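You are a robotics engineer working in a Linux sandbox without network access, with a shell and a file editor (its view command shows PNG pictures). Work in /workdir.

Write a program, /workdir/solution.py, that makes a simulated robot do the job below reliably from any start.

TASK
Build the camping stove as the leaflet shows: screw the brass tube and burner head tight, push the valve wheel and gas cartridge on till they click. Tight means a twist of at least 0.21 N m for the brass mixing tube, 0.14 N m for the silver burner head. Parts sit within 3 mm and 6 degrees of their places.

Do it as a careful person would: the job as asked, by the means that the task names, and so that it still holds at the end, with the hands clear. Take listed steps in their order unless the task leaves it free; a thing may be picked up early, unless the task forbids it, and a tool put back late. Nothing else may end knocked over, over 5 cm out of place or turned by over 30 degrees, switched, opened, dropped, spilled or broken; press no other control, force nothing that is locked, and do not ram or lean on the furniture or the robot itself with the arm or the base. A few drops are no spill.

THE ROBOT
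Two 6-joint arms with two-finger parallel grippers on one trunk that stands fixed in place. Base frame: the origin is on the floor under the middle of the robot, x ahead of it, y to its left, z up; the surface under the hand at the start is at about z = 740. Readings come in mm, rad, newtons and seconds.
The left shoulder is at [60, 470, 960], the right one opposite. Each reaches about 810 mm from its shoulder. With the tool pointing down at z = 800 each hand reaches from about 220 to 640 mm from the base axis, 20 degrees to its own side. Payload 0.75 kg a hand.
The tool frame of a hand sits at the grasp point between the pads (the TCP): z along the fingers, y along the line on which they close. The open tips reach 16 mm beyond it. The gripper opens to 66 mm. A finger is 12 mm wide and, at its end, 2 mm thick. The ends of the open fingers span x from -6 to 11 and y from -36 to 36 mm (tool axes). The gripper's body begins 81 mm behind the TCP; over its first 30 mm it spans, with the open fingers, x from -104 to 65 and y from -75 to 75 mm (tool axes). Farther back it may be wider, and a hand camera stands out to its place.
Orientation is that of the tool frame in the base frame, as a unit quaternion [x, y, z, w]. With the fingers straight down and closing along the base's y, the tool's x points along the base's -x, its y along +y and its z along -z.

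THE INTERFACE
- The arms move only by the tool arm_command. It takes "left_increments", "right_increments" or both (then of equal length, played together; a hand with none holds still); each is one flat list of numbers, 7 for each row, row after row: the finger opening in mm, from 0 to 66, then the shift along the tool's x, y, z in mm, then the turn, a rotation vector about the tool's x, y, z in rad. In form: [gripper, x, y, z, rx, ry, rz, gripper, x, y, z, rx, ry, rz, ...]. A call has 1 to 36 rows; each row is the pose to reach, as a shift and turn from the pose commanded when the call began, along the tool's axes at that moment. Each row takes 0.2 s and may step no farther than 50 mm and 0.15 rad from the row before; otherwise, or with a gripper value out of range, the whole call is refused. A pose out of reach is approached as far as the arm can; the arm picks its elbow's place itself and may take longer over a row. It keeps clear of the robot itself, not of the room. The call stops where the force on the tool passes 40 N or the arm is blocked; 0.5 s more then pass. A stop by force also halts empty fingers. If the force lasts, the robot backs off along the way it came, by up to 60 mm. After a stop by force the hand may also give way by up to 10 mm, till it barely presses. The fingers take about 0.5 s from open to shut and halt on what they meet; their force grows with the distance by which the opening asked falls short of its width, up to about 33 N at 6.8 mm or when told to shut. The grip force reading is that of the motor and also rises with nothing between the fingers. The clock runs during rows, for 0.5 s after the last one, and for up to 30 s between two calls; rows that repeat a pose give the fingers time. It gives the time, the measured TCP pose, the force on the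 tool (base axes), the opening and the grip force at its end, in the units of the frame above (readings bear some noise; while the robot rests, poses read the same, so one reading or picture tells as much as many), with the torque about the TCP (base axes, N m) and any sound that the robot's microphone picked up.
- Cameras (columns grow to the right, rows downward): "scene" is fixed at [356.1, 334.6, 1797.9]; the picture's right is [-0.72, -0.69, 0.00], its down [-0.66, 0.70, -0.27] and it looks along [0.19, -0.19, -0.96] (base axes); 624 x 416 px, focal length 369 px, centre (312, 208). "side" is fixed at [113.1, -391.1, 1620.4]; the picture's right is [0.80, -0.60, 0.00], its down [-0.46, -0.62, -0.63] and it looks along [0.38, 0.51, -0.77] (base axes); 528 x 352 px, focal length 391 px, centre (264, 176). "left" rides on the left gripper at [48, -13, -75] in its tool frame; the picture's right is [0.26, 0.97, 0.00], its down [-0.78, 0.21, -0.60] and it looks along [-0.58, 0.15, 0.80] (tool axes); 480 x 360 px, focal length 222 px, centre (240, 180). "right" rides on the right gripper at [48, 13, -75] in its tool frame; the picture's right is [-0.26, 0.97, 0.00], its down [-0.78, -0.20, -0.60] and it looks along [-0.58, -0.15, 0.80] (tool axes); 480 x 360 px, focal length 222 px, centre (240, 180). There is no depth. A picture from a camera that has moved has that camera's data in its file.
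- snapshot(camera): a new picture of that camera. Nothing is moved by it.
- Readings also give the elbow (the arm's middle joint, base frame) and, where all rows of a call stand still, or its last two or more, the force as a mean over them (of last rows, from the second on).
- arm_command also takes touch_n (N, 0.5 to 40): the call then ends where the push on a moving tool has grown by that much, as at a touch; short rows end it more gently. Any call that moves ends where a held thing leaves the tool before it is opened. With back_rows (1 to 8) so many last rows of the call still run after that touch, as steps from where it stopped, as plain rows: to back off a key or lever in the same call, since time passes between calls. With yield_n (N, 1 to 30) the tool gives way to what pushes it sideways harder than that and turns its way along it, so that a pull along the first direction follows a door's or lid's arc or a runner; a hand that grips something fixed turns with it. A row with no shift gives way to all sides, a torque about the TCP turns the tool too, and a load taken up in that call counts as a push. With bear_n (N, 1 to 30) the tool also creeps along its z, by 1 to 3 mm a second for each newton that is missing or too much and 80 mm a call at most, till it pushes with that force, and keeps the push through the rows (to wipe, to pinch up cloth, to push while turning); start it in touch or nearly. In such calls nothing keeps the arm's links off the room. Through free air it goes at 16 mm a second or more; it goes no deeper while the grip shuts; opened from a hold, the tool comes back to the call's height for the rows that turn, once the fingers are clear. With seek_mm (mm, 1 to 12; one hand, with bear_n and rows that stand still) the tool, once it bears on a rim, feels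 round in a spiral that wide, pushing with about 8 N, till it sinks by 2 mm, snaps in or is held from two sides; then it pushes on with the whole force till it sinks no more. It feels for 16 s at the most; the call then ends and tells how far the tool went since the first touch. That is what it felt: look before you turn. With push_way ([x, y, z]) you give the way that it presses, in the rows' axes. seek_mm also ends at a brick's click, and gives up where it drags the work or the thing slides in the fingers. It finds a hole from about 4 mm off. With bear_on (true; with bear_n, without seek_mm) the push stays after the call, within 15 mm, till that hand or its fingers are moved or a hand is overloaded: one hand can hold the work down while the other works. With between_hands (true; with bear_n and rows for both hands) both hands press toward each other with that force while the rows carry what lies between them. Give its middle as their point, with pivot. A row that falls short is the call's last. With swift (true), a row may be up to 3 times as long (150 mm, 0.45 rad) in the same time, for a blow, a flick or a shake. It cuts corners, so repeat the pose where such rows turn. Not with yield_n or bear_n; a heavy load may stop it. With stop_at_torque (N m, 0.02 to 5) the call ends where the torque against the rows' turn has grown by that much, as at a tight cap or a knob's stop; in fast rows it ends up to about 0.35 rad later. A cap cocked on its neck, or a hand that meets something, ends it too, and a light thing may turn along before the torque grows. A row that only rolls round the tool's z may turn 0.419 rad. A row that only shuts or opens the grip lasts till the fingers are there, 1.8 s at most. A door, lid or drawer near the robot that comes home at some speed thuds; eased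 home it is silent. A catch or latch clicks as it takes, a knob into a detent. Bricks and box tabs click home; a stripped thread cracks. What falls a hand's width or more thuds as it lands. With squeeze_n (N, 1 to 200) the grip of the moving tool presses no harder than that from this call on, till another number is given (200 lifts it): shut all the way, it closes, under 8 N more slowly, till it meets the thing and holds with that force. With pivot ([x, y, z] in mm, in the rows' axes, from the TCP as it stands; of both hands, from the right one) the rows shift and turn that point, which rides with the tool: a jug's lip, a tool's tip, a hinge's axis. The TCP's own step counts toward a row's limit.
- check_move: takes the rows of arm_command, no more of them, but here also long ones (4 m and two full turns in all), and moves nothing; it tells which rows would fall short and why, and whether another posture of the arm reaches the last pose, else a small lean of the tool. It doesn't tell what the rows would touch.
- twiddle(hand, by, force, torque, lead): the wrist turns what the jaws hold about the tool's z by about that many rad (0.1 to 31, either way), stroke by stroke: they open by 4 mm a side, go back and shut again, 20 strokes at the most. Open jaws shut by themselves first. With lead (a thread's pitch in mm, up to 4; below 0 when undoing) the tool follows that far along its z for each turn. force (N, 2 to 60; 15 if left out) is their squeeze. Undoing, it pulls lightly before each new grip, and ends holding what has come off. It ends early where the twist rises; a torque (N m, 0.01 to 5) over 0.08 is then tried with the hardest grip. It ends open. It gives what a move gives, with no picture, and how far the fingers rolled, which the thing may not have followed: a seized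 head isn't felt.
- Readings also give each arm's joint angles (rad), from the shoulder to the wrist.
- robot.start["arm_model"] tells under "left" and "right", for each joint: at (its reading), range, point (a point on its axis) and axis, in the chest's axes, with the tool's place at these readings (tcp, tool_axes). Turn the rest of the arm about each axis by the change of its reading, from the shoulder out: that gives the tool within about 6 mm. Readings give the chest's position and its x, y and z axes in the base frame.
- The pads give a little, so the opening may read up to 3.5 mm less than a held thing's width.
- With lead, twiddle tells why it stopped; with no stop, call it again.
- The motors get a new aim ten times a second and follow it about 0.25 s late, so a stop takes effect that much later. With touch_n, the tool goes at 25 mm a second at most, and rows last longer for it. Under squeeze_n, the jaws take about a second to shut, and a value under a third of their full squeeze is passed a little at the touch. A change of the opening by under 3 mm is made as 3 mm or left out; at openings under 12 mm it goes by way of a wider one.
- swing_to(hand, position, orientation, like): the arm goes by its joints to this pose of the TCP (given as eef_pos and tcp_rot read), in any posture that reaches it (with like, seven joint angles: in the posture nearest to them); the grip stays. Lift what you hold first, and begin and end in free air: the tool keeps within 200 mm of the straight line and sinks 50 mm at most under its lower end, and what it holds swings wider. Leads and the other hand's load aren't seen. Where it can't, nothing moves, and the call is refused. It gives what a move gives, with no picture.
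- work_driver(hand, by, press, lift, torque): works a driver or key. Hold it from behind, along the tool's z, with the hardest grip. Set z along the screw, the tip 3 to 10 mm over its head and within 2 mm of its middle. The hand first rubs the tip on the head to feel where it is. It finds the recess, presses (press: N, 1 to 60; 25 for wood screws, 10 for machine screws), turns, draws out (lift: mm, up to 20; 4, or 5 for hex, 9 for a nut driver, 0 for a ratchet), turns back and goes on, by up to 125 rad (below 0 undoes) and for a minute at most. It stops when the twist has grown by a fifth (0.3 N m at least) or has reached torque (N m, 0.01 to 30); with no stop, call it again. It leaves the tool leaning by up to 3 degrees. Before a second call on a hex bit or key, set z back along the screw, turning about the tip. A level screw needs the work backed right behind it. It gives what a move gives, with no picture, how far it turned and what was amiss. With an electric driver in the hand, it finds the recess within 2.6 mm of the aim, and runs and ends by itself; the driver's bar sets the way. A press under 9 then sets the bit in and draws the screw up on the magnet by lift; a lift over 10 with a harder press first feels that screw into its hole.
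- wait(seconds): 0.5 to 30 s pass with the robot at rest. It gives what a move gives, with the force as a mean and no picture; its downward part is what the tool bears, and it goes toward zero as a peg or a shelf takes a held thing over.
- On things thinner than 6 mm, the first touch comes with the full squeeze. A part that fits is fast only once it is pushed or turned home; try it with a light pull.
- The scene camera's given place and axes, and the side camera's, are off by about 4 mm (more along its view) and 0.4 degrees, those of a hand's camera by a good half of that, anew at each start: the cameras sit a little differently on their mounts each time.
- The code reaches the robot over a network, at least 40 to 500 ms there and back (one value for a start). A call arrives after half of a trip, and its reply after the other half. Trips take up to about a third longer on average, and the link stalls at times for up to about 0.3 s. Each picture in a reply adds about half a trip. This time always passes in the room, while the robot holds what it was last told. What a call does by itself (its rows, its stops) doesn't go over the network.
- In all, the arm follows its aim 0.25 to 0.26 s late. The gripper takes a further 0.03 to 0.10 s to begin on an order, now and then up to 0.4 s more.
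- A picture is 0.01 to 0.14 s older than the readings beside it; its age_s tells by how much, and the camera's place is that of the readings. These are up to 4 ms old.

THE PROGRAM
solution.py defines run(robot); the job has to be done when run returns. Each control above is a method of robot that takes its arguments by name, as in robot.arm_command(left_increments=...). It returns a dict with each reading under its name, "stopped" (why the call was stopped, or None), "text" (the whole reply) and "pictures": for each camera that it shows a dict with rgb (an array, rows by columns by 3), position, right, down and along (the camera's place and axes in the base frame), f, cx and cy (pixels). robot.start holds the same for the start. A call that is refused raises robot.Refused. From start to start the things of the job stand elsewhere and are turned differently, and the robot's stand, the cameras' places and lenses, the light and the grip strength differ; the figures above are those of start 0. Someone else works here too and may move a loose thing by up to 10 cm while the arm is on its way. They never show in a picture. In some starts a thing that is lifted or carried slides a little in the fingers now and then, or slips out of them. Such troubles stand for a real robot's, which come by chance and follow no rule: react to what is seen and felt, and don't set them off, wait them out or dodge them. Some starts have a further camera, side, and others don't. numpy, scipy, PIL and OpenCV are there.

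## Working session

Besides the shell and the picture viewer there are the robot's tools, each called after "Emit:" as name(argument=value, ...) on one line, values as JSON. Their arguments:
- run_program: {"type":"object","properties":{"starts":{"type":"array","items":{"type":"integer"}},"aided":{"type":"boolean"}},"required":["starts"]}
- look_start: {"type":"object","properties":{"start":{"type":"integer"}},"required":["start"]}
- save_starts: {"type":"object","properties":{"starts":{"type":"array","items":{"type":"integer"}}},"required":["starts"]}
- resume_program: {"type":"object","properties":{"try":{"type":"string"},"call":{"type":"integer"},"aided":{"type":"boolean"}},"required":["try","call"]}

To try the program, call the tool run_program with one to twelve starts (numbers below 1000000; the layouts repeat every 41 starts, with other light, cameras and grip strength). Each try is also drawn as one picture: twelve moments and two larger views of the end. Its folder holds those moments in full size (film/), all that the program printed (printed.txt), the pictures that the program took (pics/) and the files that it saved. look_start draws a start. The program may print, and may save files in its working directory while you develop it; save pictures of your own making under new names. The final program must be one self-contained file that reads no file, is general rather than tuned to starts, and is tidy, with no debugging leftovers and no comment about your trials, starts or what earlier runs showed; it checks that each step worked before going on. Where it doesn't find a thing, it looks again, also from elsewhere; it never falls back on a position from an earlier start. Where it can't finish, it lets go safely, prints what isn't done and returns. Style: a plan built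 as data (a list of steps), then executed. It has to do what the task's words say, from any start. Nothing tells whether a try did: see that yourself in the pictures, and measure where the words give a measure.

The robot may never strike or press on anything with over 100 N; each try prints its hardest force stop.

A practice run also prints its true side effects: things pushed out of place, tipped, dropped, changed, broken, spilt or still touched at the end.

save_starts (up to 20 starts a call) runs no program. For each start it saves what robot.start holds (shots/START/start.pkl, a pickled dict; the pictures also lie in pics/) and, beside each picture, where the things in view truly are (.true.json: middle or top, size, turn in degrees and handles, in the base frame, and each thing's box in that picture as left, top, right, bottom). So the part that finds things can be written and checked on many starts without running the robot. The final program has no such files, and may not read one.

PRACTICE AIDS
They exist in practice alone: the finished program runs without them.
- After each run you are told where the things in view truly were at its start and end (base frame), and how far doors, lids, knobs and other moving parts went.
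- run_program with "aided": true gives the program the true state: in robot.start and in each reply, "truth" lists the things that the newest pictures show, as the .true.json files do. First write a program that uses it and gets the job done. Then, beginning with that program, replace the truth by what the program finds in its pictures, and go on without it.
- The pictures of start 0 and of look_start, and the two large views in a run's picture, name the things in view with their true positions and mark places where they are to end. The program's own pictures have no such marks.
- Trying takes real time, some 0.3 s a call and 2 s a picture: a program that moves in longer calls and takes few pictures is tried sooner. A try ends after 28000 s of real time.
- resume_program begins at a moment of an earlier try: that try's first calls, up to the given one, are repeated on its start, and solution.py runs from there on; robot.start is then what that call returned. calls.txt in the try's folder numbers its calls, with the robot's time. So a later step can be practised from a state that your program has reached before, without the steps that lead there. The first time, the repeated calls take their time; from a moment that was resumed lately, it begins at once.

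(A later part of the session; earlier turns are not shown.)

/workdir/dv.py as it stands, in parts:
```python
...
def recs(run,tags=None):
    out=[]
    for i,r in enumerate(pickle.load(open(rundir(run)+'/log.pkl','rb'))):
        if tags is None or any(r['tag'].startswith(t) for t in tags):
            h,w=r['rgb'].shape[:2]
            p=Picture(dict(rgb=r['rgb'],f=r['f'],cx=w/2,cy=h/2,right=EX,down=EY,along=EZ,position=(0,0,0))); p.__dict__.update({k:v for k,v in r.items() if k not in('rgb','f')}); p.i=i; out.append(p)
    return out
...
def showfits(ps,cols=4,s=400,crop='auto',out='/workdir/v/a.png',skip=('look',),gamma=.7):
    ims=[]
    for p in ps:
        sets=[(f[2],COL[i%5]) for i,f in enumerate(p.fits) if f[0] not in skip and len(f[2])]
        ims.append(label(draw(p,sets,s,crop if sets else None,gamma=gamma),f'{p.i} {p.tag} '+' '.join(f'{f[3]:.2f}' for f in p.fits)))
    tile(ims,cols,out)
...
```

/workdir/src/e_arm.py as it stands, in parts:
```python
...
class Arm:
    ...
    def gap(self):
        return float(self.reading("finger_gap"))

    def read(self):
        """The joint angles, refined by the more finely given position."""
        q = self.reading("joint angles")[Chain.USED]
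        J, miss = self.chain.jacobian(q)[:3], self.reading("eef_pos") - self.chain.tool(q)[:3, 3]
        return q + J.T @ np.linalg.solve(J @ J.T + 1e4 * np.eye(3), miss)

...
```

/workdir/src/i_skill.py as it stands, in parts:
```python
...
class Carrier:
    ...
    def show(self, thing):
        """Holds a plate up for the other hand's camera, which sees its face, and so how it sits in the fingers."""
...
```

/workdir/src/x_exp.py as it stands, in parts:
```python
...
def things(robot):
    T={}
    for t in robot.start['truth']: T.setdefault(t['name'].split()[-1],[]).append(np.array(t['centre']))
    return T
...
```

Emit:
resume_program(try="036_start145", call=447)

```text
start 145: the program ran to its end; ended at 1173 s after 0 calls; force stops 0; side effects: none; picture: runs/037_start145/film.png
truly, at the start (base frame, mm): black slotted dish middle [433.0, -395.0, 763.0], turned -60.0 degrees; steel pot arm middle [324.0, 389.0, 789.0], turned 0.0 degrees; steel pot arm middle [324.0, 339.0, 789.0], turned 0.0 degrees; steel pot arm middle [324.0, 289.0, 789.0], turned 0.0 degrees; gold wind petal middle [458.0, 424.0, 784.0], turned 0.0 degrees; gold wind petal middle [458.0, 384.0, 784.0], turned 0.0 degrees; gold wind petal middle [458.0, 344.0, 784.0], turned 0.0 degrees; gold wind petal middle [458.0, 304.0, 784.0], turned 0.0 degrees; gold wind petal middle [458.0, 264.0, 784.0], turned 0.0 degrees; gold wind petal middle [458.0, 224.0, 784.0], turned 0.0 degrees; brass mixing tube middle [314.0, -185.0, 772.0], turned 101.0 degrees; silver burner head middle [315.0, 90.0, 762.0], turned -73.0 degrees; black valve wheel middle [428.0, -78.0, 763.0], turned -97.0 degrees; blue gas cartridge middle [523.0, -133.0, 787.0], turned -180.0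 degrees; orange stove body middle [408.0, 66.0, 786.0], turned -90.0 degrees; stove board middle [408.0, 40.0, 753.0], turned -90.0 degrees
truly, at the end (base frame, mm): black slotted dish middle [408.0, 99.0, 804.0], turned 149.0 degrees; steel pot arm middle [324.0, 387.0, 789.0], turned 0.0 degrees; steel pot arm middle [324.0, 337.0, 789.0], turned 0.0 degrees; steel pot arm middle [449.0, 69.0, 833.0], turned -31.0 degrees; gold wind petal middle [458.0, 422.0, 784.0], turned 0.0 degrees; gold wind petal middle [458.0, 382.0, 784.0], turned 0.0 degrees; gold wind petal middle [458.0, 342.0, 784.0], turned 0.0 degrees; gold wind petal middle [458.0, 302.0, 784.0], turned 0.0 degrees; gold wind petal middle [458.0, 262.0, 784.0], turned 0.0 degrees; gold wind petal middle [458.0, 222.0, 784.0], turned 0.0 degrees; brass mixing tube middle [408.0, 98.0, 827.0], turned -142.0 degrees; silver burner head middle [408.0, 96.0, 842.0], turned -107.0 degrees; black valve wheel middle [407.0, 4.0, 812.0], turned -85.0 degrees; blue gas cartridge middle [523.0, -134.0, 787.0], turned -180.0 degrees; orange stove body middle [408.0, 67.0, 788.0], turned -91.0 degrees; stove board middle [408.0, 40.0, 753.0], turned -90.0 degrees
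```

```bash
cd /workdir; for n in 134 146 153; do echo == $n; grep -v " look " runs/036_start$n/notes.txt | grep -B14 -A12 -m1 "TROUBLE" | sed 's/  */ /g' | cut -c1-130; done
```

```text
== 134
[345] spots wheel [-96. -58. 1.47] [256. 480. 0.72] [ 8. -444. 0.5] [ -18. -434. 0.49]
 r dish n1121 sup0.68 z1.6 [-0.15 -1.39 -0.25 0.12 -0.12 -1.39] #45
 r dish n1129 sup0.69 z1.1 [-0.14 -1.36 -0.35 0.47 -0.46 -1.41] #45
 r dish n1133 sup0.53 z12.3 [ 2.73 -17.1 -0.21 0.14 0.01 3.59] #45
[356] relay 4.15 direct 4.38
[356] direct 4.38 stretch 562.8 tilt 40.0 lean 0.0
 r dish n1070 sup0.73 z1.2 [-0.82 -0. 0.15 0.13 -0.15 -0.04] #46
 r dish n946 sup0.74 z1.6 [ 0.23 -0.05 0.33 -0.02 0.06 0. ] #47
 r dish n923 sup0.73 z0.8 [ 0.19 0.03 -0.14 0.07 0.04 -0.01] #48
[375] pick right dish gap 52.9 off [ 0.46 -0.16 -0.4 -0.02 -0.02 0.19]
[376] lifted 20.42 52.9
[376] direct 1.0 stretch 562.99 tilt 39.98 lean 0.0
[376] route 1 9
 !! call 135 arm_command t=389.1 ['stopped in row 6 (right hand): the held thing left the tool; the commanded pose is now the meas
[389] TROUBLE the dish slipped out of the right hand
CHECKPOINT dish+ call 135
[389] STEP dish
 - board n938 sup0.81 z0.2 [-0.14 -0.05 0.06 -0. -0. -0.03] #49
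 - board n170 sup0.70 z0.2 [-0.56 -0.12 0.02 0. -0. 0.01] #50
[400] spots dish [ -6. -190. 1.55] [ 0. -202. 1.54] [260. 474. 0.26]
[400] spots tube [ 130. -352. 0.32] [ 82. -244. 0.26] [ 84. -312. 0.26] [ 80. -214. 0.25]
[400] spots head [-148. -212. 1.33] [-148. -210. 1.19] [ 18. -166. 0.24]
[400] spots wheel [-96. -58. 1.46] [ 56. -202. 0.97] [ 56. -212. 0.93] [256. 480. 0.67]
 r dish n1100 sup0.36 z1.9 [ 0.67 -1.85 -0.09 0.03 -0.08 -3.71] #51
 - board n939 sup0.81 z0.2 [ 0. -0. 0.06 -0. -0. -0. ] #52
 - board n171 sup0.70 z0.1 [-0.1 -0.03 0.02 0. -0. 0.01] #53
[448] spots dish [ -6. -190. 1.55] [ -2. -200. 1.54]
== 146
[367] spots wheel [ -50. -220. 1.55] [ -50. -218. 1.47] [218. 480. 0.81] [ 38. -426. 0.66]
 r wheel n140 sup0.73 z0.5 [ 0.21 -0.45 0.07 0.02 -0.03 -0. ] #39
CHECKPOINT dish call 118
[391] STEP dish
 - board n716 sup0.72 z0.1 [-0.01 0.01 0. -0. 0. 0. ] #40
 - board n492 sup0.73 z0.0 [-0. -0.03 -0.01 -0. 0. 0. ] #41
[409] spots dish [ 48. -468. 0.84] [260. 480. 0.28]
[409] spots tube [-158. -130. 0.8] [ 82. -264. 0.26]
[409] spots head [ -66. -274. 1.86] [ -66. -272. 1.85]
[409] spots wheel [ -50. -220. 1.59] [ -52. -216. 1.41] [232. 480. 0.7] [ 36. -426. 0.68]
 r dish n1151 sup0.71 z2.3 [-0.23 1.19 0.54 0.1 0.13 -1.94] #42
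 r dish n1156 sup0.71 z1.2 [-0.41 1.27 1.06 0.54 0.47 -1.88] #42
 r dish n1151 sup0.71 z11.8 [ 1.02 -15.31 0.55 0.09 0.15 13.04] #42
[420] relay inf direct inf
[420] TROUBLE no hand can bring the dish to its place
CHECKPOINT dish+ call 126
[420] STEP dish
 - board n716 sup0.72 z0.1 [ 0.01 -0.01 0.01 -0. 0. -0.01] #43
 - board n493 sup0.73 z0.0 [ 0.01 0. -0.01 -0. 0. -0.01] #44
[439] spots dish [ 48. -468. 0.84] [260. 480. 0.24]
[439] spots tube [-158. -130. 0.82] [ 82. -260. 0.25]
[439] spots head [ -64. -272. 1.87] [ -66. -274. 1.87]
[439] spots wheel [ -50. -220. 1.65] [ -50. -218. 1.53] [ 56. -426. 0.95] [ 62. -436. 0.92]
 r dish n1199 sup0.72 z1.5 [-0.01 0.08 0.35 0.04 0.16 0. ] #45
 r dish n1197 sup0.72 z0.3 [-0.16 0.11 0.71 0.18 0.51 0.03] #45
 r dish n1199 sup0.72 z1.5 [-0.01 0.08 0.35 0.04 0.16 0. ] #45
[450] relay inf direct inf
== 153
[736] turn 2.1 h 1.07 twist 0.17 lag -22.68 [-0.92 0.34 -0.77] [ 5.2 -6. -0.1]
[742] turn 2.25 h 1.07 twist 0.23 lag -25.49 [-0.23 0.2 -1.05] [ 3.4 -4.4 0.2]
[749] turn 2.4 h 1.07 twist 0.2 lag -29.43 [ 0.61 0.52 -0.69] [ 11.5 -13.2 -0.3]
[752] turn 2.55 h 1.07 twist 0.14 lag -22.49 [ 1.27 0.77 -0.8 ] [ 15.6 -15.2 -0.5]
[754] turn 2.7 h 1.07 twist 0.11 lag -20.66 [ 0.78 0.91 -0.63] [ 16.8 -18.5 -0.9]
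[761] turn 2.85 h 1.07 twist 0.29 lag -34.95 [ 0.66 0.85 -0.72] [ 7.2 -7. 0.2]
[772] most 0.29
CHECKPOINT head call 281
[772] STEP head
 - board n819 sup0.63 z0.1 [ 0.1 0.05 0.03 -0. -0. 0.02] #50
 - board n767 sup0.70 z0.1 [ 0.02 -0.13 -0. 0. -0. -0.03] #51
[784] spots head [ 94. -24. 1.48] [ 92. -20. 1.43]
[784] spots wheel [ -50. -270. 1.99] [ -50. -268. 1.78] [260. 480. 0.84] [162. 480. 0.84]
 r head n127 sup0.65 z0.8 [ 0.12 1.03 -0.05 -0.01 -0. 0. ] #52
[807] TROUBLE no hand can bring the head to its place
CHECKPOINT head+ call 295
[819] STEP head
 - board n819 sup0.63 z0.1 [ 0.06 -0. 0.02 -0. -0. -0.01] #53
 - board n765 sup0.70 z0.0 [-0.02 -0. -0. 0. -0. -0.01] #54
[833] spots head [ 94. -24. 1.49] [ 92. -20. 1.45]
[833] spots wheel [ -52. -272. 2.02] [ -50. -268. 1.82] [158. 480. 0.86] [260. 480. 0.78]
 - board n818 sup0.63 z0.1 [-0.03 0. 0.03 -0. -0. 0. ] #55
 - board n765 sup0.70 z0.0 [ 0.02 -0.01 -0. 0. -0. 0. ] #56
[833] spots head [ 94. -24. 1.51] [ 92. -20. 1.46]
[833] spots wheel [ -50. -270. 1.88] [ -50. -268. 1.67] [260. 480. 0.77] [162. 480. 0.75]
[833] spots head [ 94. -24. 1.51] [ 92. -20. 1.46]
[845] spots head
```

```bash
cd /workdir && cat src/h_find.py
```

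```text
# ---------------------------------------------------------------- finding things
STOVE = Shape(2.5).add(BOARD).add(BODY)
TONES = np.array([[1 / 3, 2, 0], [1 / 3, -2, -2], [1 / 3, 0, 2]], np.float32)  # brightness, redness, blueness

# How a part shows from afar: the radius of its core and of a ring of bare board round it, its
# height, and by how much the core's tones differ from the ring's, on a log scale.
LOOKS = {
    DISH: (50, 76, 8, (-1.0, 0.25, 0.24)),
    TUBE: (10, 23, 10, (-0.45, 0.6, -1.2)),
    HEAD: (15, 28, 10, (0.3, 0.23, 0.14)),
    WHEEL: (9, 20, 12, (-0.5, 0.21, 0.19)),
    CARTRIDGE: (26, 70, 50, (0.05, -0.5, 0.85)),
    PETAL: (16, 42, 2, (-0.1, 0.6, -1.0)),
    POT_ARM: (6, 24, 2, (0.3, 0.2, 0.14)),
}


def lattice(x, y, z, step):
    """Points that fill the given spans of x and y, at one height."""
    return np.mgrid[x[0]:x[1] + step / 2:step, y[0]:y[1] + step / 2:step, z:z + 1][..., 0].transpose(1, 2, 0).astype(float)


def scan(picture, camera, shape, turns, spots):
    """Tries a shape on each spot in each turn; gives the best pose of each turn, the best of all first."""
    back, spots, found = inv(camera), spots.reshape(-1, 3), []
    for S in turns:
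        fit = Fit(picture, shape, back @ pose(spots.mean(0)) @ S, np.eye(6))
        points, tangents = (values[::1 + fit.count // 400] for values in fit.visible())
        if len(points):
            pixels = picture.project(put(back, put(S, points) + spots[:, None]))
            score = picture.evidence(pixels.transpose(1, 2, 0), fit.linear(points, tangents)[1], 1.5).mean(0)
            found.append((score.max(), pose(spots[score.argmax()]) @ S))
    return [T for _, T in sorted(found, key=lambda pair: -pair[0])]


class Finder:
    """Finds the board and the loose parts: roughly with the fixed cameras, exactly with a hand's."""

    def __init__(self, bench):
        self.bench, self.robot = bench, bench.robot
        self.fixed = [name for name in ("scene", "side") if name in self.robot.start["pictures"]]
        self.cameras = {}

    def arms(self, picture):
        """The arms, roughly, in the axes of a picture's camera."""
        shape, cube = Shape(), 50 * np.array(list(itertools.product((-1, 1), repeat=3)))
        for arm in self.bench.arms:
            frames = [inv(picture.given) @ F for F in arm.chain.frames(arm.q)]
            shape.add(hand_shape(66, 10), frames[6])
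            for a, b in ((0, 2), (2, 4)):
                shape.block(frames[a][:3, 3] + cube, frames[b][:3, 3] + cube)
        return shape

    def fit_board(self, picture, T, doubt):
        """The camera's pose in the board's frame, from a guess of the board's pose in the camera; or None."""
        fit = Fit(picture, STOVE, T, doubt, [(self.arms(picture), np.eye(4), 5)]).search().refine()
        TRACE("board", None, fit)
        return inv(fit.T) if fit.support > 0.42 and fit.count > 150 else None

    def find_board(self):
        """Looks for the board with one camera after another."""
        turns = [turn(EZ, yaw * DEG) for yaw in range(-20, 21, 2)]
        for name in self.fixed * 2 + ["left", "right"]:
            picture = self.bench.picture(name) if name in self.fixed else Picture(self.robot.start["pictures"][name])
            T = scan(picture, picture.given, STOVE, turns, lattice((300, 700), (-200, 400), 755, 8))[0]
            camera = self.fit_board(picture, inv(picture.given) @ T, spread(6, 6, 6, 0.5, 0.5, 1.2))
            if camera is not None:
                return self.bench.shift_board(picture.given @ inv(camera))
        raise Trouble("the board with the stove isn't to be seen")

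    def overview(self, name, slid=3.0):
        """A fixed camera's picture and its pose in the board's frame; the board may have slid by some mm."""
        picture = self.bench.picture(name)
        if name in self.cameras:
            T, doubt = inv(self.cameras[name]), spread(slid, slid, 0.3, 0.03, 0.03, 0.15 * slid)
        else:
            T, doubt = inv(picture.given) @ self.bench.left.board, spread(9, 9, 8, 0.6, 0.6, 0.8)
        camera = self.fit_board(picture, T, doubt)
        self.cameras[name] = inv(T) if camera is None else camera
        return picture, self.cameras[name]

    def blobs(self, picture, camera, thing):
        """The spots on and round the board that look like a part, each as (score, point)."""
        core, outer, height, tones = LOOKS[thing.shape]
        grid = lattice((-260, 260), (-620, 480), height, 2)
        pixels = picture.project(put(inv(camera), grid))
        image = np.log(picture.sample(pixels) + 8) @ TONES
        disc = cv2.getStructuringElement(cv2.MORPH_ELLIPSE, (core // 2 * 2 + 1,) * 2).astype(np.float32)
        middle, soft = cv2.filter2D(image, -1, disc / disc.sum()), cv2.GaussianBlur(image, (0, 0), 1)
        slack = np.array([0.25, 0.05, 0.05]) + 0.25 * np.abs(tones)
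        score = np.mean([np.exp(-0.5 * (((middle - np.roll(soft, step, (0, 1)) - tones) / slack) ** 2).sum(2))
                         for step in np.rint(ring(outer / 2, 16)[:, :2]).astype(int)], 0)
        score = cv2.GaussianBlur(score * ((pixels > 0) & (pixels < picture.size)).all(2), (0, 0), 1 + core / 8)
        peaks = (score == cv2.dilate(score, np.ones((15, 15), np.uint8))) & (score > 0.12)
        points = grid[peaks]
        hidden = self.arms(picture).hides(np.zeros(3), put(inv(camera), points), 5)
        for other in self.bench.things.values():
            if other is not thing and not other.lost and other.shape is not TABLE and other.bearer is None:
                back = inv(other.T)
                shape = RACKS if other.shape is BOARD else other.shape
                hidden |= shape.hides(put(back, camera[:3, 3]), put(back, points), 3)
        return list(zip(score[peaks][~hidden], points[~hidden] * [1, 1, 0]))

    def spots(self, thing, views):
        """Where a part seems to lie by some pictures, the likeliest spot first."""
        blobs, spots = [blob for view in views for blob in self.blobs(*view, thing)], []
        votes = [(sum(score for score, other in blobs if np.linalg.norm(other - point) < 15) + own, point)
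                 for own, point in blobs]
        for _, point in sorted(votes, key=lambda vote: -vote[0]):
            if all(np.linalg.norm(point - other) > 20 for other in spots):
                spots.append(point)
        NOTE("spots", thing.name, *[np.r_[p[:2], v] for v, p in sorted(votes, key=lambda vote: -vote[0])[:4]])
        return spots

    def survey(self):
        """Sees with the fixed cameras where the loose round parts lie; gives the views."""
        for arm in self.bench.arms:
            self.bench.park(arm)
        views = [self.overview(name) for name in self.fixed]
        for thing in self.bench.things.values():
            if thing.shape in (DISH, TUBE, HEAD, WHEEL) and thing.bearer is None:
                spots = self.spots(thing, views)
                if spots and (thing.lost or all(np.linalg.norm(spot - thing.spot) > 25 for spot in spots)):
                    thing.lay(None, spread(4, 4, 0.3, 0.2, 0.2, 1), pose(spots[0]))
        return views

    def close_look(self, point, distance):
        """Looks down at a point with the nearer hand's camera; gives the arm and the picture."""
        bench = self.bench
        for arm in sorted(bench.arms, key=lambda arm: arm.distance(point)):
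            for tilt, heading in itertools.product((-0.4, -0.2, 0, 0.2, 0.4, 0.7), (0, 0.5, -0.5)):
                q = bench.viewpoint(arm, point, arm.bearing(point) + heading, tilt, distance, row=120)
                if q is not None and arm.chain.easy(q):
                    bench.park(bench.other(arm))
                    arm.opening = 66.0
                    bench.travel(arm, q)
                    return arm, bench.look(arm)
        return None, None

    def inspect(self, thing, spot, again=True):
        """Looks from close by whether a part lies about at a spot, and notes its pose if it does."""
        bench, sort, size = self.bench, SORTS[thing.shape], thing.shape.ball[1]
        before = [] if thing.lost else [thing.T]
        thing.lay(None, thing.cov, pose(spot) @ sort.rests[0])
        arm, picture = self.close_look(spot, 150 + 1.2 * size)
        if arm is None:
            return False
        reach = 14 + 0.55 * size
        fit, edge = None, max(abs(spot[0]) - 165, abs(spot[1] + 60) - 440) > -35
        # At the board's edge, a part may hang over it, or lie on the table.
        for height, tilt in [(0, 0)] + [(0, 8), (-15, 0)] * int(edge):
            spots = spot + lattice((-reach, reach), (-reach, reach), height, 2 + size // 40)
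            doubt = spread(1, 1, 0.2 + 0.3 * tilt, tilt, tilt, 3)
            best = max((bench.fit(arm, picture, thing, T, sort.doubt + carried(doubt, pose(R=T[:3, :3])))
                        for T in scan(picture, arm.camera(), thing.shape, sort.rests, spots)[:4] + before),
                       key=lambda fit: fit.merit, default=None)
            TRACE(thing.name, arm, best) if best else None
            if best and best.count > 30 and best.support > (fit.support + 0.07 if fit else 0.42):
                fit = best
        if fit is None:
            return False
        thing.lay(None, fit.cov, arm.camera() @ fit.T)
        # What was off the middle of the view is looked at once more.
        return not again or np.linalg.norm(thing.spot - spot) < 25 or self.inspect(thing, thing.spot, False)

    def guesses(self, thing):
        """Spots at which to look for a part: by the fixed cameras, then by the hands' cameras."""
        last = [thing.spot] if thing.T[2, 3] > -100 else []
        self.survey()
        yield from [thing.spot] * int(thing.T[2, 3] > -100)
        yield from self.spots(thing, self.survey())[:2] + last
        for y in (-150, -400, 100, 300):
            arm, picture = self.close_look(np.array([0.0, y, 0]), 330)
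            if arm:
                yield from self.spots(thing, [(picture, arm.camera())])[:2]

    def locate(self, thing):
        """Finds a loose part."""
        for spot in self.guesses(thing):
            if self.inspect(thing, spot):
                return
        thing.lay(None, FIRM, shift(z=-500))
        thing.lost = True
        raise Trouble(f"the {thing.name} isn't to be found")
```

```bash
cd /workdir
f(){ grep -A400 -m1 "STEP $2" runs/036_start$1/notes.txt | grep -vE " look | body | dish n|CHECKP|toward .* (20|21|15|16) ->" | sed 's/  */ /g' | cut -c1-118 | head -$3; }; echo == 162; f 162 "pot arm 3" 36; echo == 139; f 139 "petal 1" 50
```

```text
== 162
[1991] STEP pot arm 3
[1991] relay 5.21 direct inf
[2021] pick left pot arm 3 gap 2.2 off [-0.44 -0.24 0.43 -0.03 -0.16 0.55]
[2024] lifted 22.05 2.2
 l near n94 sup0.71 z0.7 [-0.15 0.01 0.19 -0.08 0.26 0.19] #123
[2055] pick right pot arm 3 gap 1.9 off [ 0.24 -1.34 -0.25 -0.15 0.03 0.01]
[2078] direct 1.92 stretch 462.48 tilt 69.97 lean 0.0
 r near n36 sup0.78 z0.8 [-0.34 -0.25 -0.01 -0.16 0.17 -0.14] #127
 r near n36 sup0.72 z0.9 [ 0.11 -0.14 -0.07 -0.16 0. 0.38] #128
[2096] try 0 [0. 0.] [0. 0.] [-0.06 -0.14 14.47]
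[2098] toward [0. 0.] 5 -> [-0.37 0.23 7.73 0.04 0.33 -0.02] [ -8.3 -10.2 7.4]
[2100] toward [0. 0.] 2 -> [-1.54 -0.25 7.55 0.39 0.75 0.08] [-10. -13.6 11.2]
[2102] push 7 -> [-1.1 0.22 7.29 -1.08 -0.55 -0.49] [ 3. 4.1 11.5]
[2104] toward [-0.37 0.23] 22 -> [ 0.06 -0.87 18.83 -0.25 -0.39 0.13] [ 7. 10.4 -3.9]
[2104] TROUBLE the pot arm 3 doesn't go into its seat
[2107] STEP pot arm 3
[2120] direct 1.78 stretch 464.81 tilt 69.8 lean 0.0
 r near n36 sup0.79 z0.6 [-0.25 0.02 -0.01 -0.11 0.17 -0.2 ] #130
 r near n36 sup0.70 z0.8 [ 0.14 -0.05 0.03 -0.13 -0.02 0.4 ] #131
[2138] try 0 [0. 0.] [0. 0.] [-0.2 -0.4 14.42]
[2140] toward [0. 0.] 5 -> [-2.69 -0.72 11.61 0.18 0.77 0.11] [ -9. -12.3 9.3]
[2141] toward [0. 0.] 2 -> [-3.39 -0.74 11.45 0.29 1.17 0.27] [-3. -2. 9.4]
[2143] push 7 -> [-2.07 0.2 11.24 -1.05 -0.52 -0.27] [ 2.2 1.2 11.6]
[2146] toward [-2.69 -0.72] 22 -> [-1.9 0.08 18.69 -0.19 -0.3 -0.03] [ 6.8 9. -3.8]
 r near n36 sup0.75 z0.7 [-0.04 0.05 -0.01 0.06 -0.01 0.35] #132
[2154] try 1 [0.25 0. ] [-0.8 -0.29] [ 0.39 0.38 16.1 ]
[2155] toward [1.05 0.29] 5 -> [-1.21 -0.29 11.67 0.28 0.87 0.33] [ -8.1 -11. 12.7]
[2157] toward [1.05 0.29] 2 -> [-2.15 -0.27 11.62 0.26 1.04 0. ] [ -7.6 -10.6 13.7]
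[2159] push 7 -> [-1.27 0.33 11.61 -1.06 -0.53 -0.51] [ 3.7 1.7 12.1]
[2162] toward [-1.21 -0.29] 22 -> [-0.48 0.85 16.29 0.12 -0.64 -0.05] [11.4 16.1 -6.6]
 r near n36 sup0.71 z0.9 [-0.19 -0.22 0. -0.24 0.13 0.21] #133
[2168] try 2 [0.75 0. ] [-1.38 -0.4 ] [ 1.62 0.25 14.69]
[2170] toward [2.13 0.4 ] 5 -> [-0.37 -0.51 11.57 0.17 0.72 -0.05] [ -7.5 -13.2 11.9]
[2171] toward [2.13 0.4 ] 2 -> [-0.8 -0.31 11.53 0.31 1.08 0.01] [-1.2 -1.7 12.1]
[2173] push 7 -> [ 0.87 -0.19 11.62 -1.18 -0.77 -0.71] [ 3.5 2.4 12.8]
[2176] toward [-0.37 -0.51] 22 -> [ 1.75 -0.13 16.92 0.23 -0.54 -0.01] [ 8.5 11.1 -3.9]
== 139
[1685] STEP petal 1
[1685] relay 2.53 direct inf
[1717] pick left petal 1 gap 0.8 off [ 1.02 0.16 0.03 -0.09 -0. 0.26]
[1718] lifted 18.33 0.8
 l near n64 sup0.78 z0.8 [ 0.33 -0.06 -0.32 0.08 -0.28 0.23] #107
[1748] pick right petal 1 gap 0.8 off [-0.61 -2.8 0.23 -0.18 -0.07 0.13]
[1766] direct 0.08 stretch 473.13 tilt 30.07 lean 0.0
 r near n61 sup0.78 z1.2 [ 0.38 0.33 -0.1 0.09 -0.33 -0.07] #111
 r near n61 sup0.71 z0.5 [-0.26 0.09 -0.1 0.01 0.26 0.12] #112
[1782] try 0 [0. 0.] [0. 0.] [ 0.44 0.8 11.92]
[1784] toward [0. 0.] 4 -> [ 3.76 -0.66 9.82 0.01 -0.84 -0.31] [ 0.9 -2.2 8.3]
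[1785] toward [0. 0.] 1 -> [ 5.16 -0.48 9.9 -0. -1.19 -0.23] [-3.2 -4.1 11.5]
[1787] push 7 -> [-1.4 -0.17 6.45 0.09 0.84 -0.14] [-2.7 -4.8 10. ]
[1790] TROUBLE the petal 1 doesn't go into its seat
[1793] STEP petal 1
[1799] direct 0.07 stretch 474.48 tilt 30.01 lean 0.0
 r near n61 sup0.48 z0.8 [ 0.28 -0.05 0.1 -0.11 -0.25 -0.17] #114
 r near n61 sup0.63 z0.5 [ 0.05 0.12 -0.01 0.1 -0.12 -0.09] #115
[1811] try 0 [0. 0.] [0. 0.] [-0.52 -0.12 12.17]
[1813] toward [0. 0.] 4 -> [ 0.38 0.34 6.78 -0.07 0.01 0.07] [-1.4 -2.1 7.6]
[1815] toward [0. 0.] 1 -> [ 1.7 0.32 6.77 -0.09 -0.3 0.13] [-1.3 -2.8 10.3]
[1817] push 7 -> [-4.99 -0.14 1.78 -0.43 1.28 -0.01] [-1.9 -3. 10.2]
[1818] push 5 -> [-6.51 0. -0.01 -0.2 1.29 0.01] [ 3.8 0.1 12.1]
 r petal 1 n119 sup0.41 z4.3 [-0.14 -0.08 -0.67 5.58 -3.41 -1.15] #116
[1824] seated petal 1 [-0.14 0.28 -0.67 10.03 -3.35 -1.28] [0.75 1.09] 0.41
 r petal 1 n120 sup0.60 z5.4 [ 0.35 0.44 -0.27 4.66 -16.42 -0.51] #117
[1831] seated petal 1 [ 0.35 0.77 -0.22 9.08 -16.31 -1.14] [0.93 0.93] 0.6
 r petal 1 n123 sup0.41 z5.5 [ 0.42 -0.15 0.7 5.07 -15.8 0.27] #118
[1837] seated petal 1 [ 0.42 0.11 0.7 9.49 -15.73 -0.35] [0.73 0.93] 0.41
 r petal 1 n125 sup0.40 z6.9 [ 0.37 -0.17 3.06 5.65 -17.97 0.38] #119
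[1843] seated petal 1 [ 0.37 -0.09 3.05 10.06 -17.9 -0.32] [0.61 0.96] 0.4
[1843] judged petal 1 [ 0.35 0.77 -0.22 9.08 -16.31 -1.14] 1
[1843] TROUBLE the petal 1 doesn't sit right
[1843] STEP petal 1
[1843] direct 0.34 stretch 557.68 tilt 10.0 lean 0.0
[1859] pick right petal 1 gap 0.8 off [-1.38 0.95 0.53 0.07 -0.1 0.33]
[1861] lifted 60.77 0.8
[1868] direct 0.2 stretch 558.37 tilt 10.1 lean 0.0
 r near n56 sup0.67 z0.7 [-0.28 -0.05 0. 0.13 0.04 -0. ] #123
 r near n56 sup0.64 z0.6 [-0.15 0.15 0.09 0.11 0.17 -0.13] #124
[1885] try 0 [0. 0.] [0. 0.] [-1.72 -0.57 11.54]
[1887] toward [0. 0.] 4 -> [-0.07 0.14 5.34 0.14 0.23 -0.09] [-0.5 -0.7 4.1]
[1889] toward [0. 0.] 1 -> [ 0.15 -0.49 3.34 0.12 0.23 -0.14] [3.8 1.3 7.2]
[1890] push 5 -> [ 0.14 -0.67 3.25 0.08 0.01 0.03] [10.6 7.2 8. ]
 r petal 1 n122 sup0.59 z5.5 [ 1.14 -0.03 0.03 3.57 -18.81 -1.22] #125
[1895] seated petal 1 [ 1.14 0.28 0.04 7.99 -18.66 -1.95] [0.73 0.84] 0.59
 r petal 1 n104 sup0.60 z2.6 [ 0.04 0.31 -0. 2.75 -5.92 -0.94] #126
[1902] seated petal 1 [ 0.04 0.62 0.03 7.21 -5.85 -1.17] [0.98 1.13] 0.6
 r petal 1 n123 sup0.53 z5.4 [ 0.99 0. 0.55 3.97 -17.91 -0.82] #127
[1908] seated petal 1 [ 0.99 0.27 0.56 8.39 -17.79 -1.52] [0.73 0.98] 0.53
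```

```bash
cd /workdir && f(){ grep -A400 -m1 "STEP $2" runs/036_start$1/notes.txt | grep -vE " look | body | dish n|CHECKP|toward .* (20|21|22|15|16) ->| petal . n" | sed 's/  */ /g' | cut -c1-108 | head -$3; }; echo == 129; f 129 "petal 5" 27; echo == 131; f 131 "petal 5" 62 | grep -v near; grep -A60 -m1 "STEP review" runs/036_start131/notes.txt | grep -E "judged" | sed 's/  */ /g'
```

```text
== 129
[1803] STEP petal 5
[1803] direct 2.77 stretch 576.64 tilt 30.0 lean 0.0
[1820] pick left petal 5 gap 0.7 off [-0.32 -0.2 0.69 0.25 -0.08 0.11]
[1822] lifted 23.59 0.7
[1822] route 1 8
[1836] direct 0.88 stretch 576.62 tilt 30.08 lean 0.0
 l near n79 sup0.73 z2.1 [-0.87 0.25 -0.48 -0.22 0.79 0.35] #147
 l near n79 sup0.72 z0.5 [-0.07 -0. -0.02 -0.11 0.13 -0.16] #148
[1862] try 0 [0. 0.] [0. 0.] [-0.83 0.38 14.16]
[1864] toward [0. 0.] 4 -> [-1.02 -0.08 14.27 -0.93 0.72 0.27] [20.8 -4.6 2.5]
[1866] toward [0. 0.] 1 -> [-0.95 -0.95 13.8 -0.61 1.36 0.44] [ 1.9 0.2 13.6]
[1868] push 7 -> [10.14 -0.6 9.24 -0.64 -2.72 0.23] [-7.7 3. 14.7]
 l near n79 sup0.57 z0.7 [-0.14 0.15 -0.01 0.04 0.08 -0.02] #149
[1881] try 1 [0.75 0.25] [-0.41 -0.03] [ 2.23 0.08 13.28]
[1883] toward [1.16 0.28] 4 -> [ 1.97 -1.17 10.75 -0.09 1.03 0.66] [14.4 -1. 12.1]
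[1886] toward [1.16 0.28] 1 -> [ 1.89 -1.17 10.66 0.02 1.2 0.74] [ 5.2 0.6 12.9]
[1888] push 7 -> [ 9.31 -1.06 7.6 -0.69 -2.74 -0.28] [-4. 1.5 14.7]
 l near n79 sup0.52 z1.1 [-0.03 0.29 -0.16 0.22 0.02 -0.17] #150
[1898] try 2 [0.5 0.5] [ 0.08 -0.6 ] [ 0.44 0.91 12.81]
[1900] toward [0.42 1.1 ] 4 -> [-1.66 2.55 5.28 -0.04 0.29 -0.1 ] [17.3 -4.5 -3. ]
[1902] push 5 -> [-1.18 2.88 4.86 -1.24 -1.49 -0.75] [-6. -1.4 9.6]
[1908] seated petal 5 [-0.09 -0.25 -0.15 -6.54 1.12 0.78] [0.97 1. ] 0.35
[1922] seated petal 5 [ 0.02 -0.08 0.56 0.26 0.95 -0.05] [0.75 1.19] 0.09
[1929] seated petal 5 [ 0.48 0.6 -1.28 2.86 -15.14 -0.57] [0.74 1.01] 0.3
[1936] seated petal 5 [ 0.18 -0.23 -0.88 -10.59 -9.77 0.02] [0.73 1.2 ] 0.32
[1936] TROUBLE the petal 5 doesn't sit right
[1936] STEP petal 5
== 131
[1987] STEP petal 5
[1987] direct 4.33 stretch 584.56 tilt 50.0 lean 0.0
[2008] pick left petal 5 gap 0.8 off [-0.29 -0.39 -0.17 0.12 0.12 0.07]
[2011] lifted 23.49 0.8
[2021] direct 2.34 stretch 585.38 tilt 49.88 lean 0.0
[2044] try 0 [0. 0.] [0. 0.] [-1.03 0.55 13.5 ]
[2046] toward [0. 0.] 4 -> [-1.38 -0.87 13.42 0.54 1.33 0.65] [ 5.4 -0.1 7.8]
[2048] toward [0. 0.] 1 -> [-1.45 -1.09 13.49 0.15 1.2 0.52] [-14. 9.7 10.8]
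[2050] push 7 -> [ 2.74 -0.49 12.59 -2.59 -2.83 -0.7 ] [-8.3 4.2 16.1]
[2053] TROUBLE the petal 5 doesn't go into its seat
[2057] STEP petal 5
[2073] direct 2.3 stretch 585.0 tilt 49.8 lean 0.0
[2094] try 0 [0. 0.] [0. 0.] [ 0.49 -0.4 13.14]
[2095] toward [0. 0.] 4 -> [ 0.07 -0.34 12.43 0.45 0.8 0.27] [-4.4 4.6 7.6]
[2097] toward [0. 0.] 1 -> [-0.11 -1.07 12.3 0.98 1.33 0.78] [12.2 -3.8 10.2]
[2099] push 7 -> [ 3.59 -0.18 11.58 -2.29 -2.66 -0.47] [ 1.5 -1. 15.2]
[2110] try 1 [0. 0.5] [ 0.03 -0.14] [ 0.12 0.48 14.46]
[2111] toward [-0.03 0.64] 4 -> [-0.75 -0.72 11.88 0.55 1.17 0.5 ] [13.2 -4.7 6.8]
[2113] toward [-0.03 0.64] 1 -> [-0.98 -1.09 11.89 0.55 1.41 0.74] [13.9 -6.7 8.6]
[2115] push 7 -> [ 2.48 -0.17 11.23 -2.47 -2.71 -0.56] [-8.7 5.9 16.5]
[2123] try 2 [0. 0.75] [-0.27 -0.63] [ 0.69 1.16 13.35]
[2124] toward [0.27 1.38] 4 -> [-0.75 -0.1 11.28 0.35 1.15 0.51] [12.5 -5. 6.3]
[2126] toward [0.27 1.38] 1 -> [-0.92 -0.53 11.24 0.09 1.18 0.29] [-16.8 12.8 8.2]
[2128] push 7 -> [ 2.6 -0.46 10.56 -2.49 -2.58 -0.67] [-5.9 3.9 15.2]
[2132] TROUBLE the petal 5 doesn't go into its seat
[2135] STEP petal 5
[2152] direct 2.94 stretch 589.11 tilt 48.6 lean 0.0
[2178] try 0 [0. 0.] [0. 0.] [-2.3 2.48 11.05]
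[2180] toward [0. 0.] 4 -> [-3.88 1.73 7.23 0.06 0.52 0.18] [-13. 6.1 6.4]
[2182] toward [0. 0.] 1 -> [-4.28 1.28 6.34 0.08 0.8 0.2 ] [-1.9 0.2 6.9]
[2184] push 7 -> [ 0.09 0.44 5.32 -2.49 -2.33 -0.62] [ 7.6 -5.8 16.3]
[2187] TROUBLE the petal 5 doesn't go into its seat
[2192] STEP petal 5
[2208] direct 2.7 stretch 587.68 tilt 48.96 lean 0.0
[2231] try 0 [0. 0.] [0. 0.] [ 0.21 0.23 11.85]
[2233] toward [0. 0.] 4 -> [-0.31 -0.37 8.96 0.04 0.61 0.08] [ 23.7 -12.5 -5.2]
[2234] toward [0. 0.] 1 -> [-1.23 -1.1 8.6 0.02 1.11 0.22] [0.1 0.9 8.3]
[2237] push 7 -> [ 1.62 -0.73 8.13 -2.95 -2.29 -1.28] [-0.2 -0.9 15.5]
[2248] try 1 [0. 0.5] [-0.12 -0.15] [-0.06 0.4 10.64]
[2250] toward [0.12 0.65] 4 -> [-0.89 1.44 7.03 -0.13 0.41 -0.15] [ 25. -14.1 -6.1]
[2251] toward [0.12 0.65] 1 -> [-0.51 1.08 4.67 0.17 0.51 0.17] [ 7.7 -2.7 5.5]
[2253] push 5 -> [ 2.08 1.19 3.37 -1.41 -1.68 -0.41] [-5.4 2.1 11.5]
[2259] seated petal 5 [ 0.03 0.41 -0.79 5.4 1.43 0.88] [0.59 1.64] 0.51
[2259] judged petal 5 [ 0.03 0.41 -0.79 5.4 1.43 0.88] 1
[2259] STEP petal 6
[2259] direct 0.28 stretch 559.1 tilt 10.0 lean 0.0
[2276] pick left petal 6 gap 0.8 off [-0.79 0.36 0.48 -0.13 -0.32 -0.2 ]
[2277] lifted 24.94 0.8
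[2282] direct 0.21 stretch 559.0 tilt 10.32 lean 0.0
```

```bash
cd /workdir && python - <<'E'
exec(open('dv.py').read())
R=recs('036_start129'); S=recs('036_start131',['petal 5'])
S=[p for p in S if any(f[0]=='near' for f in p.fits)]
print([p.i for p in S])
showfits([R[147],R[148],R[150],R[151],S[0],S[1],S[3],S[8]],cols=4,s=2.2,crop=(130,20,350,220),skip=('look','far','body','dish'))
E
```

```text
[163, 164, 166, 167, 168, 169, 171, 172, 174, 175, 176, 227, 228, 253, 254]
```

View /workdir/v/a.png

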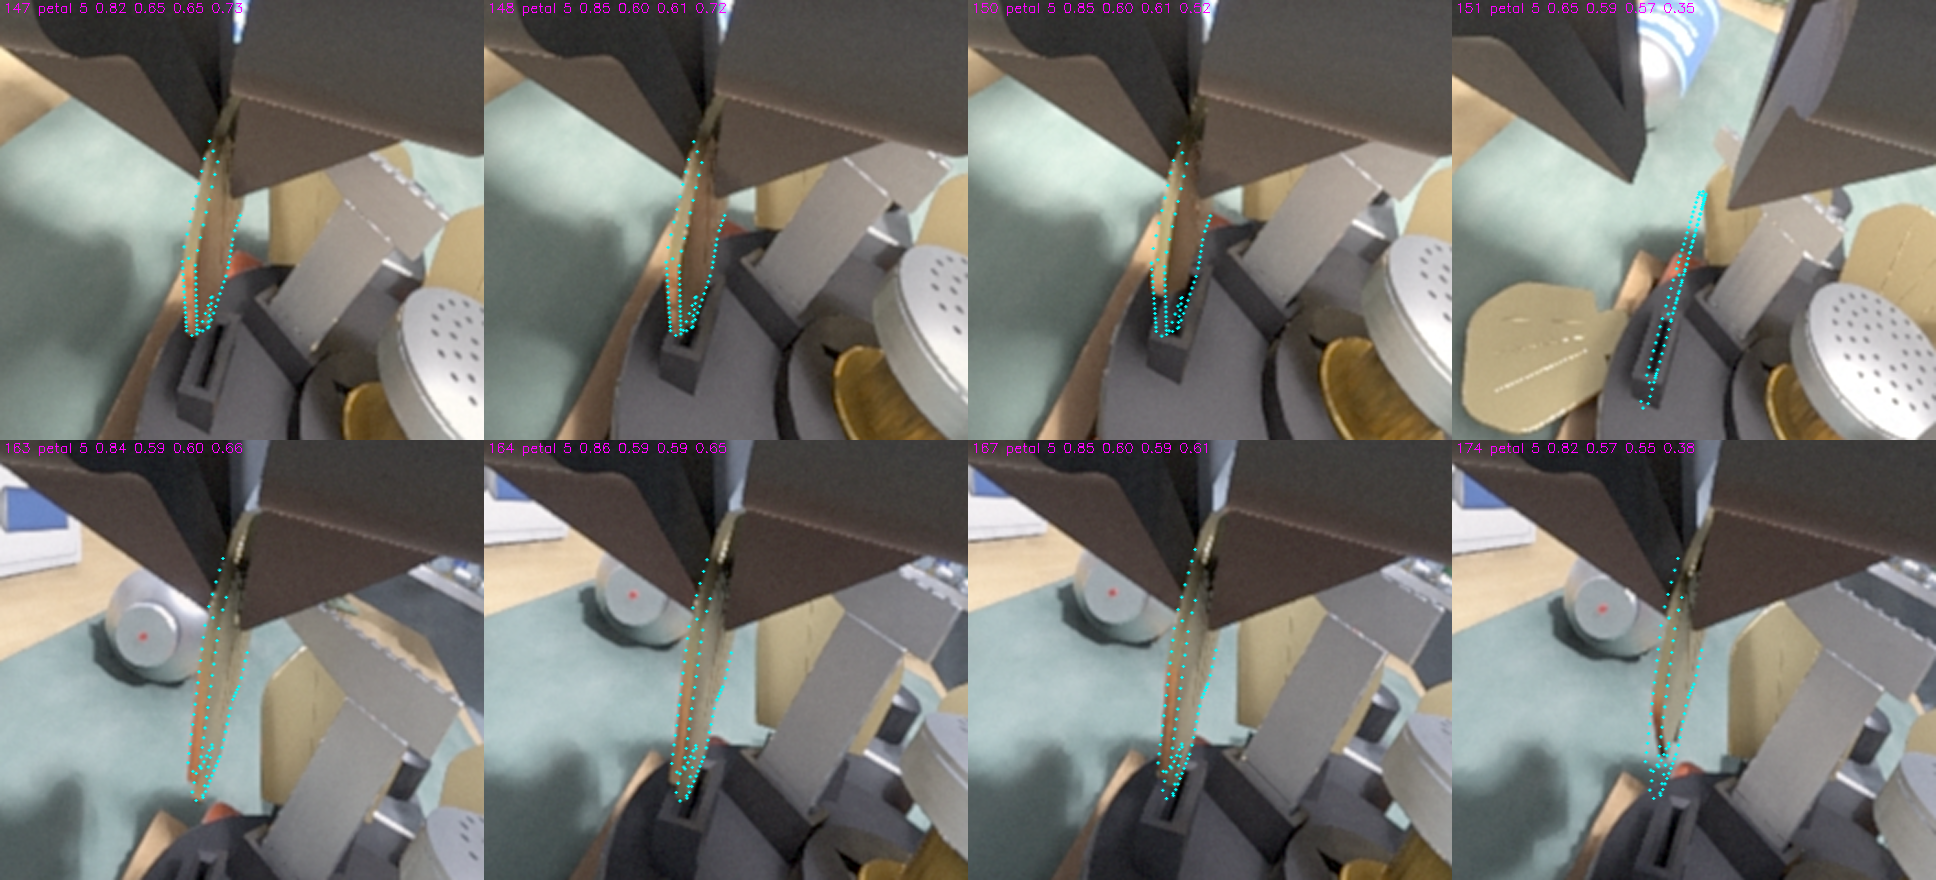

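```bash
cd /workdir && grep -A900 -m1 "STEP cartridge" runs/036_start131/notes.txt | grep -E "STEP|judged|shown|slid|still|TROUBLE|peek [a-z0-9]* can|pick|push|toward .* (5|2|4|1) ->" | sed 's/  */ /g' | cut -c1-118 | head -84
```

```text
[2301] STEP cartridge
[2345] pick right cartridge gap 63.7 off [-0.06 -0.28 0.23 -0.2 0.12 -0.14]
[2382] push 8 -> [ 0.63 2.35 3.55 0.88 0.25 -0.32] [ 0.1 -8.4 3.6]
[2383] push 10 -> [ 0.73 2.76 2.98 1.1 0.17 -0.42] [ -8.3 -18.3 1.8]
[2385] push 12 -> [ 0.84 3.44 2.36 1.4 0.16 -0.51] [ -8.7 -21.3 0.9]
[2386] push 14 -> [ 1.28 3.73 1.65 1.7 0.1 -0.47] [ -5.1 -20.7 4. ]
[2388] push 16 -> [ 1.54 4.62 1.12 2.22 -0.1 -0.74] [ -6.5 -22.8 1.5]
[2390] push 18 -> [ 2.09 6.28 -2.92 3.12 -0.56 -0.76] [-14.9 -30.1 -0.6]
[2390] peek snapped can [ 0.52 1.66 -6.61 -0.03 0.2 ] body [ 1.32 3.05 0.56 -0.1 -0.23 0.16] gap 63.4 29.9 tool [ 1.57
[2393] push 3 -> [ 1.09 1.83 -2.95 0.5 -1.5 -0.51] [ -8.4 -10.1 0.1]
[2393] peek eased can [-1.01 1.91 -5.43 -0.09 -0.42] body [ 0.3 2.52 1.1 0.19 -0.38 -0.01] gap 63.4 28.2 tool [ -1.02 
[2396] peek open can [-0.91 1.6 -0.88 -0.08 -0.43] body [ 0.71 3.45 -0.1 -0.34 -0.25 -0.52] gap 66.0 0.1 tool [ -1.34 
[2399] peek 9 can [-1.84 1.47 -0.93 -0.13 -0.5 ] body [-0.21 1.47 0.29 -0.19 -0.21 -0.55] gap 66.0 0.1 tool [ -3.22 -2
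[2401] peek 18 can [-1.69 1.68 -5.22 -0.07 -0.83] body [ 0.4 1.15 0.63 -0.03 -0.14 -0.81] gap 66.0 0.0 tool [ -4.71 -2
[2404] judged cartridge [-0.16 0.1 -2.42 -0.49 0.06 0. ] 1
[2404] STEP review
[2438] judged pot arm 1 [-0.48 -0.27 0.22 -4.08 4.1 -0.33] 3
[2438] judged pot arm 2 [-0.12 -0.05 0.09 -0.07 0.39 0.37] 3
[2438] judged pot arm 3 [-0.42 0.01 0.75 0.06 0.2 -0.26] 3
[2438] judged petal 1 [ 0.11 0.6 -0.19 5.18 -0.34 0.26] 3
[2438] judged petal 2 [-0.29 0.48 0.36 5.32 4.14 0.25] 3
[2438] judged petal 3 [ 0.01 0.46 -0.01 5.3 0.06 -0.15] 3
[2438] judged petal 4 [ 0.11 0.3 -0. 4.94 0.32 0.03] 3
[2438] judged petal 5 [ 0.28 -0.41 -2.26 -5.78 -8.13 0.69] 1
[2438] judged petal 6 [ 0. 0.3 0.15 4.51 -1.17 -0.02] 3
[2438] STEP pot arm 1
[2474] pick left pot arm 1 gap 1.8 off [-0.13 -0.07 0.28 0.06 -0.24 0.28]
 r shown n113 sup0.81 z1.2 [ 2.47 1.21 -1.49 0.45 -1.99 -0.08] #204
[2488] still [ 1.81 0.18 -0.52 0.18 -1.65 -0.03]
[2507] toward [0. 0.] 5 -> [-0.04 -0.02 5.52 -0.16 -0.1 -0.07] [-0.5 0.2 3.4]
[2508] push 5 -> [-2.68 0.85 -0.18 -0.94 0.97 0.91] [-1.8 4.1 3.5]
[2547] judged pot arm 1 [-0.35 -0.22 0.25 -1.99 5.41 -0.21] 3
[2547] TROUBLE the pot arm 1 doesn't sit right
[2547] STEP pot arm 1
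[2573] pick left pot arm 1 gap 1.8 off [-0.91 -0.03 0.08 0.53 -0.42 -0.12]
 r shown n112 sup0.83 z1.1 [ 5.82 1.06 -1.4 0.39 -5.9 -0.08] #214
[2587] slid [ 5.79 0.18 -1.14 0.16 -5.86 -0.03]
[2608] toward [0. 0.] 5 -> [ 0.86 -0.46 6.3 -0.1 -0.24 0.16] [ 1.1 -1.5 4. ]
[2610] toward [0. 0.] 2 -> [ 0.82 -0.26 3.5 -0.04 -0.2 0.14] [ 0.2 -1.5 5.1]
[2611] push 5 -> [-0.4 0.55 -0.35 -0.84 0.46 0.65] [ 2.7 -2.1 4.1]
[2616] judged pot arm 1 [-0.05 0.23 -0.37 -0.87 -0.64 2.76] 1
[2616] STEP petal 2
[2646] pick right petal 2 gap 0.8 off [ 0.67 0.17 0.3 -0.2 0.03 0.21]
[2669] toward [0. 0.] 4 -> [ 0.2 0.28 5.07 -0.07 0.16 -0.28] [-6.1 -6.7 2.8]
[2671] push 5 -> [ 0.12 -0.24 3.27 -0.04 0.14 -0.06] [2.4 2.6 4.8]
[2675] judged petal 2 [-0.05 0.61 -0.04 5.44 -1.52 -0.23] 1
[2675] STEP petal 5
[2704] pick left petal 5 gap 0.8 off [-0.59 -0.14 -0.01 0.39 -0.29 -0.12]
[2735] toward [0. 0.] 4 -> [-0.22 0.27 3.88 -0.01 0.23 0.36] [-0.8 1.1 3.9]
[2737] push 5 -> [ 2.49 -0.26 -1.85 -1.78 -1.96 -0.73] [ 8.4 -5.8 9.8]
[2743] judged petal 5 [-0.11 0.1 0.07 4.43 3.2 0.16] 1
[2743] STEP review
[2795] judged pot arm 1 [-0.47 0.11 0.25 1.34 5.02 -0.41] 3
[2795] judged pot arm 2 [-0.28 -0.41 0.09 -4.2 -0.14 -0.29] 3
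[2795] judged pot arm 3 [-0.61 -0.15 0.41 -0.15 0.35 -0.23] 3
[2795] judged petal 1 [ 0.18 0.56 -0.29 5.26 -0.54 0.01] 3
[2795] judged petal 2 [-0.17 0.54 -0.11 5.36 -1.26 0.07] 3
[2795] judged petal 3 [-0.02 0.54 0.05 5.56 0.1 -0.31] 3
[2795] judged petal 4 [ 0.01 0.33 -0.05 5. 0.15 -0.19] 3
[2795] judged petal 5 [ 0.4 -0.42 -2.31 -5.98 -7.62 0.68] 1
[2795] judged petal 6 [-0.15 0.36 -0.01 4.42 -0.21 0.09] 3
[2795] STEP pot arm 1
[2834] pick left pot arm 1 gap 1.8 off [ 0.12 -0.41 0.38 0.18 0.3 -0.22]
 r shown n113 sup0.85 z1.4 [ 9.09 1.17 -1.02 0.49 -10.71 -0.07] #236
[2847] slid [ 9.09 0.2 -0.79 0.19 -10.65 -0.02]
[2868] toward [0. 0.] 5 -> [-0.58 0.53 4.05 0.07 0.22 0.12] [-9.7 12.6 2.1]
[2870] push 5 -> [-1.14 1.08 0.53 -0.41 0.56 0.36] [ 2. -0.1 4. ]
[2909] judged pot arm 1 [-0.34 -0.22 0.5 0.19 4.78 0.2 ] 3
[2909] TROUBLE the pot arm 1 doesn't sit right
[2909] STEP pot arm 1
[2933] pick left pot arm 1 gap 1.8 off [-0.1 0.1 0.3 0.04 -0.13 -0.42]
 r shown n114 sup0.85 z1.8 [ 13.86 1.23 -0.5 0.51 -16.15 -0.02] #246
[2946] slid [ 13.85 0.22 -0.27 0.2 -16.06 -0.01]
[2974] toward [0. 0.] 5 -> [ 0.64 0.19 5.05 0. -2.8 -0.25] [ 2. -2.3 4.4]
[2975] push 5 -> [-0.02 1.01 0.28 -0.55 -2.23 0.43] [ 6.9 -7.4 5.5]
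[2981] judged pot arm 1 [-0.1 0.92 0.19 1.44 0.85 1.54] 1
[2981] STEP petal 5
[3000] pick left petal 5 gap 0.8 off [ 0.45 0.27 0.57 -0.22 -0.08 0.21]
[3047] toward [0. 0.] 4 -> [-0.52 0.48 3.75 0.21 0.28 0.15] [ 2.1 -1.3 3.2]
[3049] push 5 -> [ 2.28 -0.05 -1.26 -2.03 -2. -0.96] [-1.1 -0.9 10.1]
[3055] judged petal 5 [ 0.04 0.3 -0.91 4.87 0.99 0.39] 1
[3055] STEP review
[3109] judged pot arm 1 [-0.39 0.1 0.3 -0.12 5.11 -0.17] 3
[3109] judged pot arm 2 [-0. -0.15 0.44 -0.77 -0.47 -0.1 ] 3
```

```bash
cd /workdir && python - <<'E'
exec(open('dv.py').read())
R=recs('036_start131')
ps=[R[i] for i in (204,214,236,246)]
rv=[p for p in R if p.tag=='review'][3:6]
for p in rv: p.fits=[f for f in p.fits if f[0]=='pot arm 1']
showfits(ps+rv,cols=4,s=420,skip=('look','far','body','dish'))
for i in (202,203,212,213,234,235,244,245): print(i,R[i].side,R[i].q,gap(R[i].tool,R[i].things['pot arm 1'])[:3])
E
```

```text
202 left [ 0.89  0.81  1.09 -0.32  0.69  0.68] [34.53 -0.36 57.77]
203 left [0.96 0.53 1.19 0.02 1.44 0.01] [34.18 -0.   46.34]
212 left [ 0.9   0.83  1.04 -0.33  0.76  0.69] [32.6   0.15 59.54]
213 left [0.96 0.53 1.19 0.02 1.45 0.01] [35.1   0.   46.44]
234 left [ 0.92  0.85  1.01 -0.4   0.8   0.71] [32.84 -1.85 57.67]
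235 left [0.95 0.53 1.19 0.01 1.44 0.01] [33.49  0.   46.57]
244 left [ 0.92  0.84  1.04 -0.39  0.77  0.73] [32.34  0.37 59.79]
245 left [0.96 0.53 1.18 0.02 1.44 0.  ] [34.06  0.   46.4 ]
```

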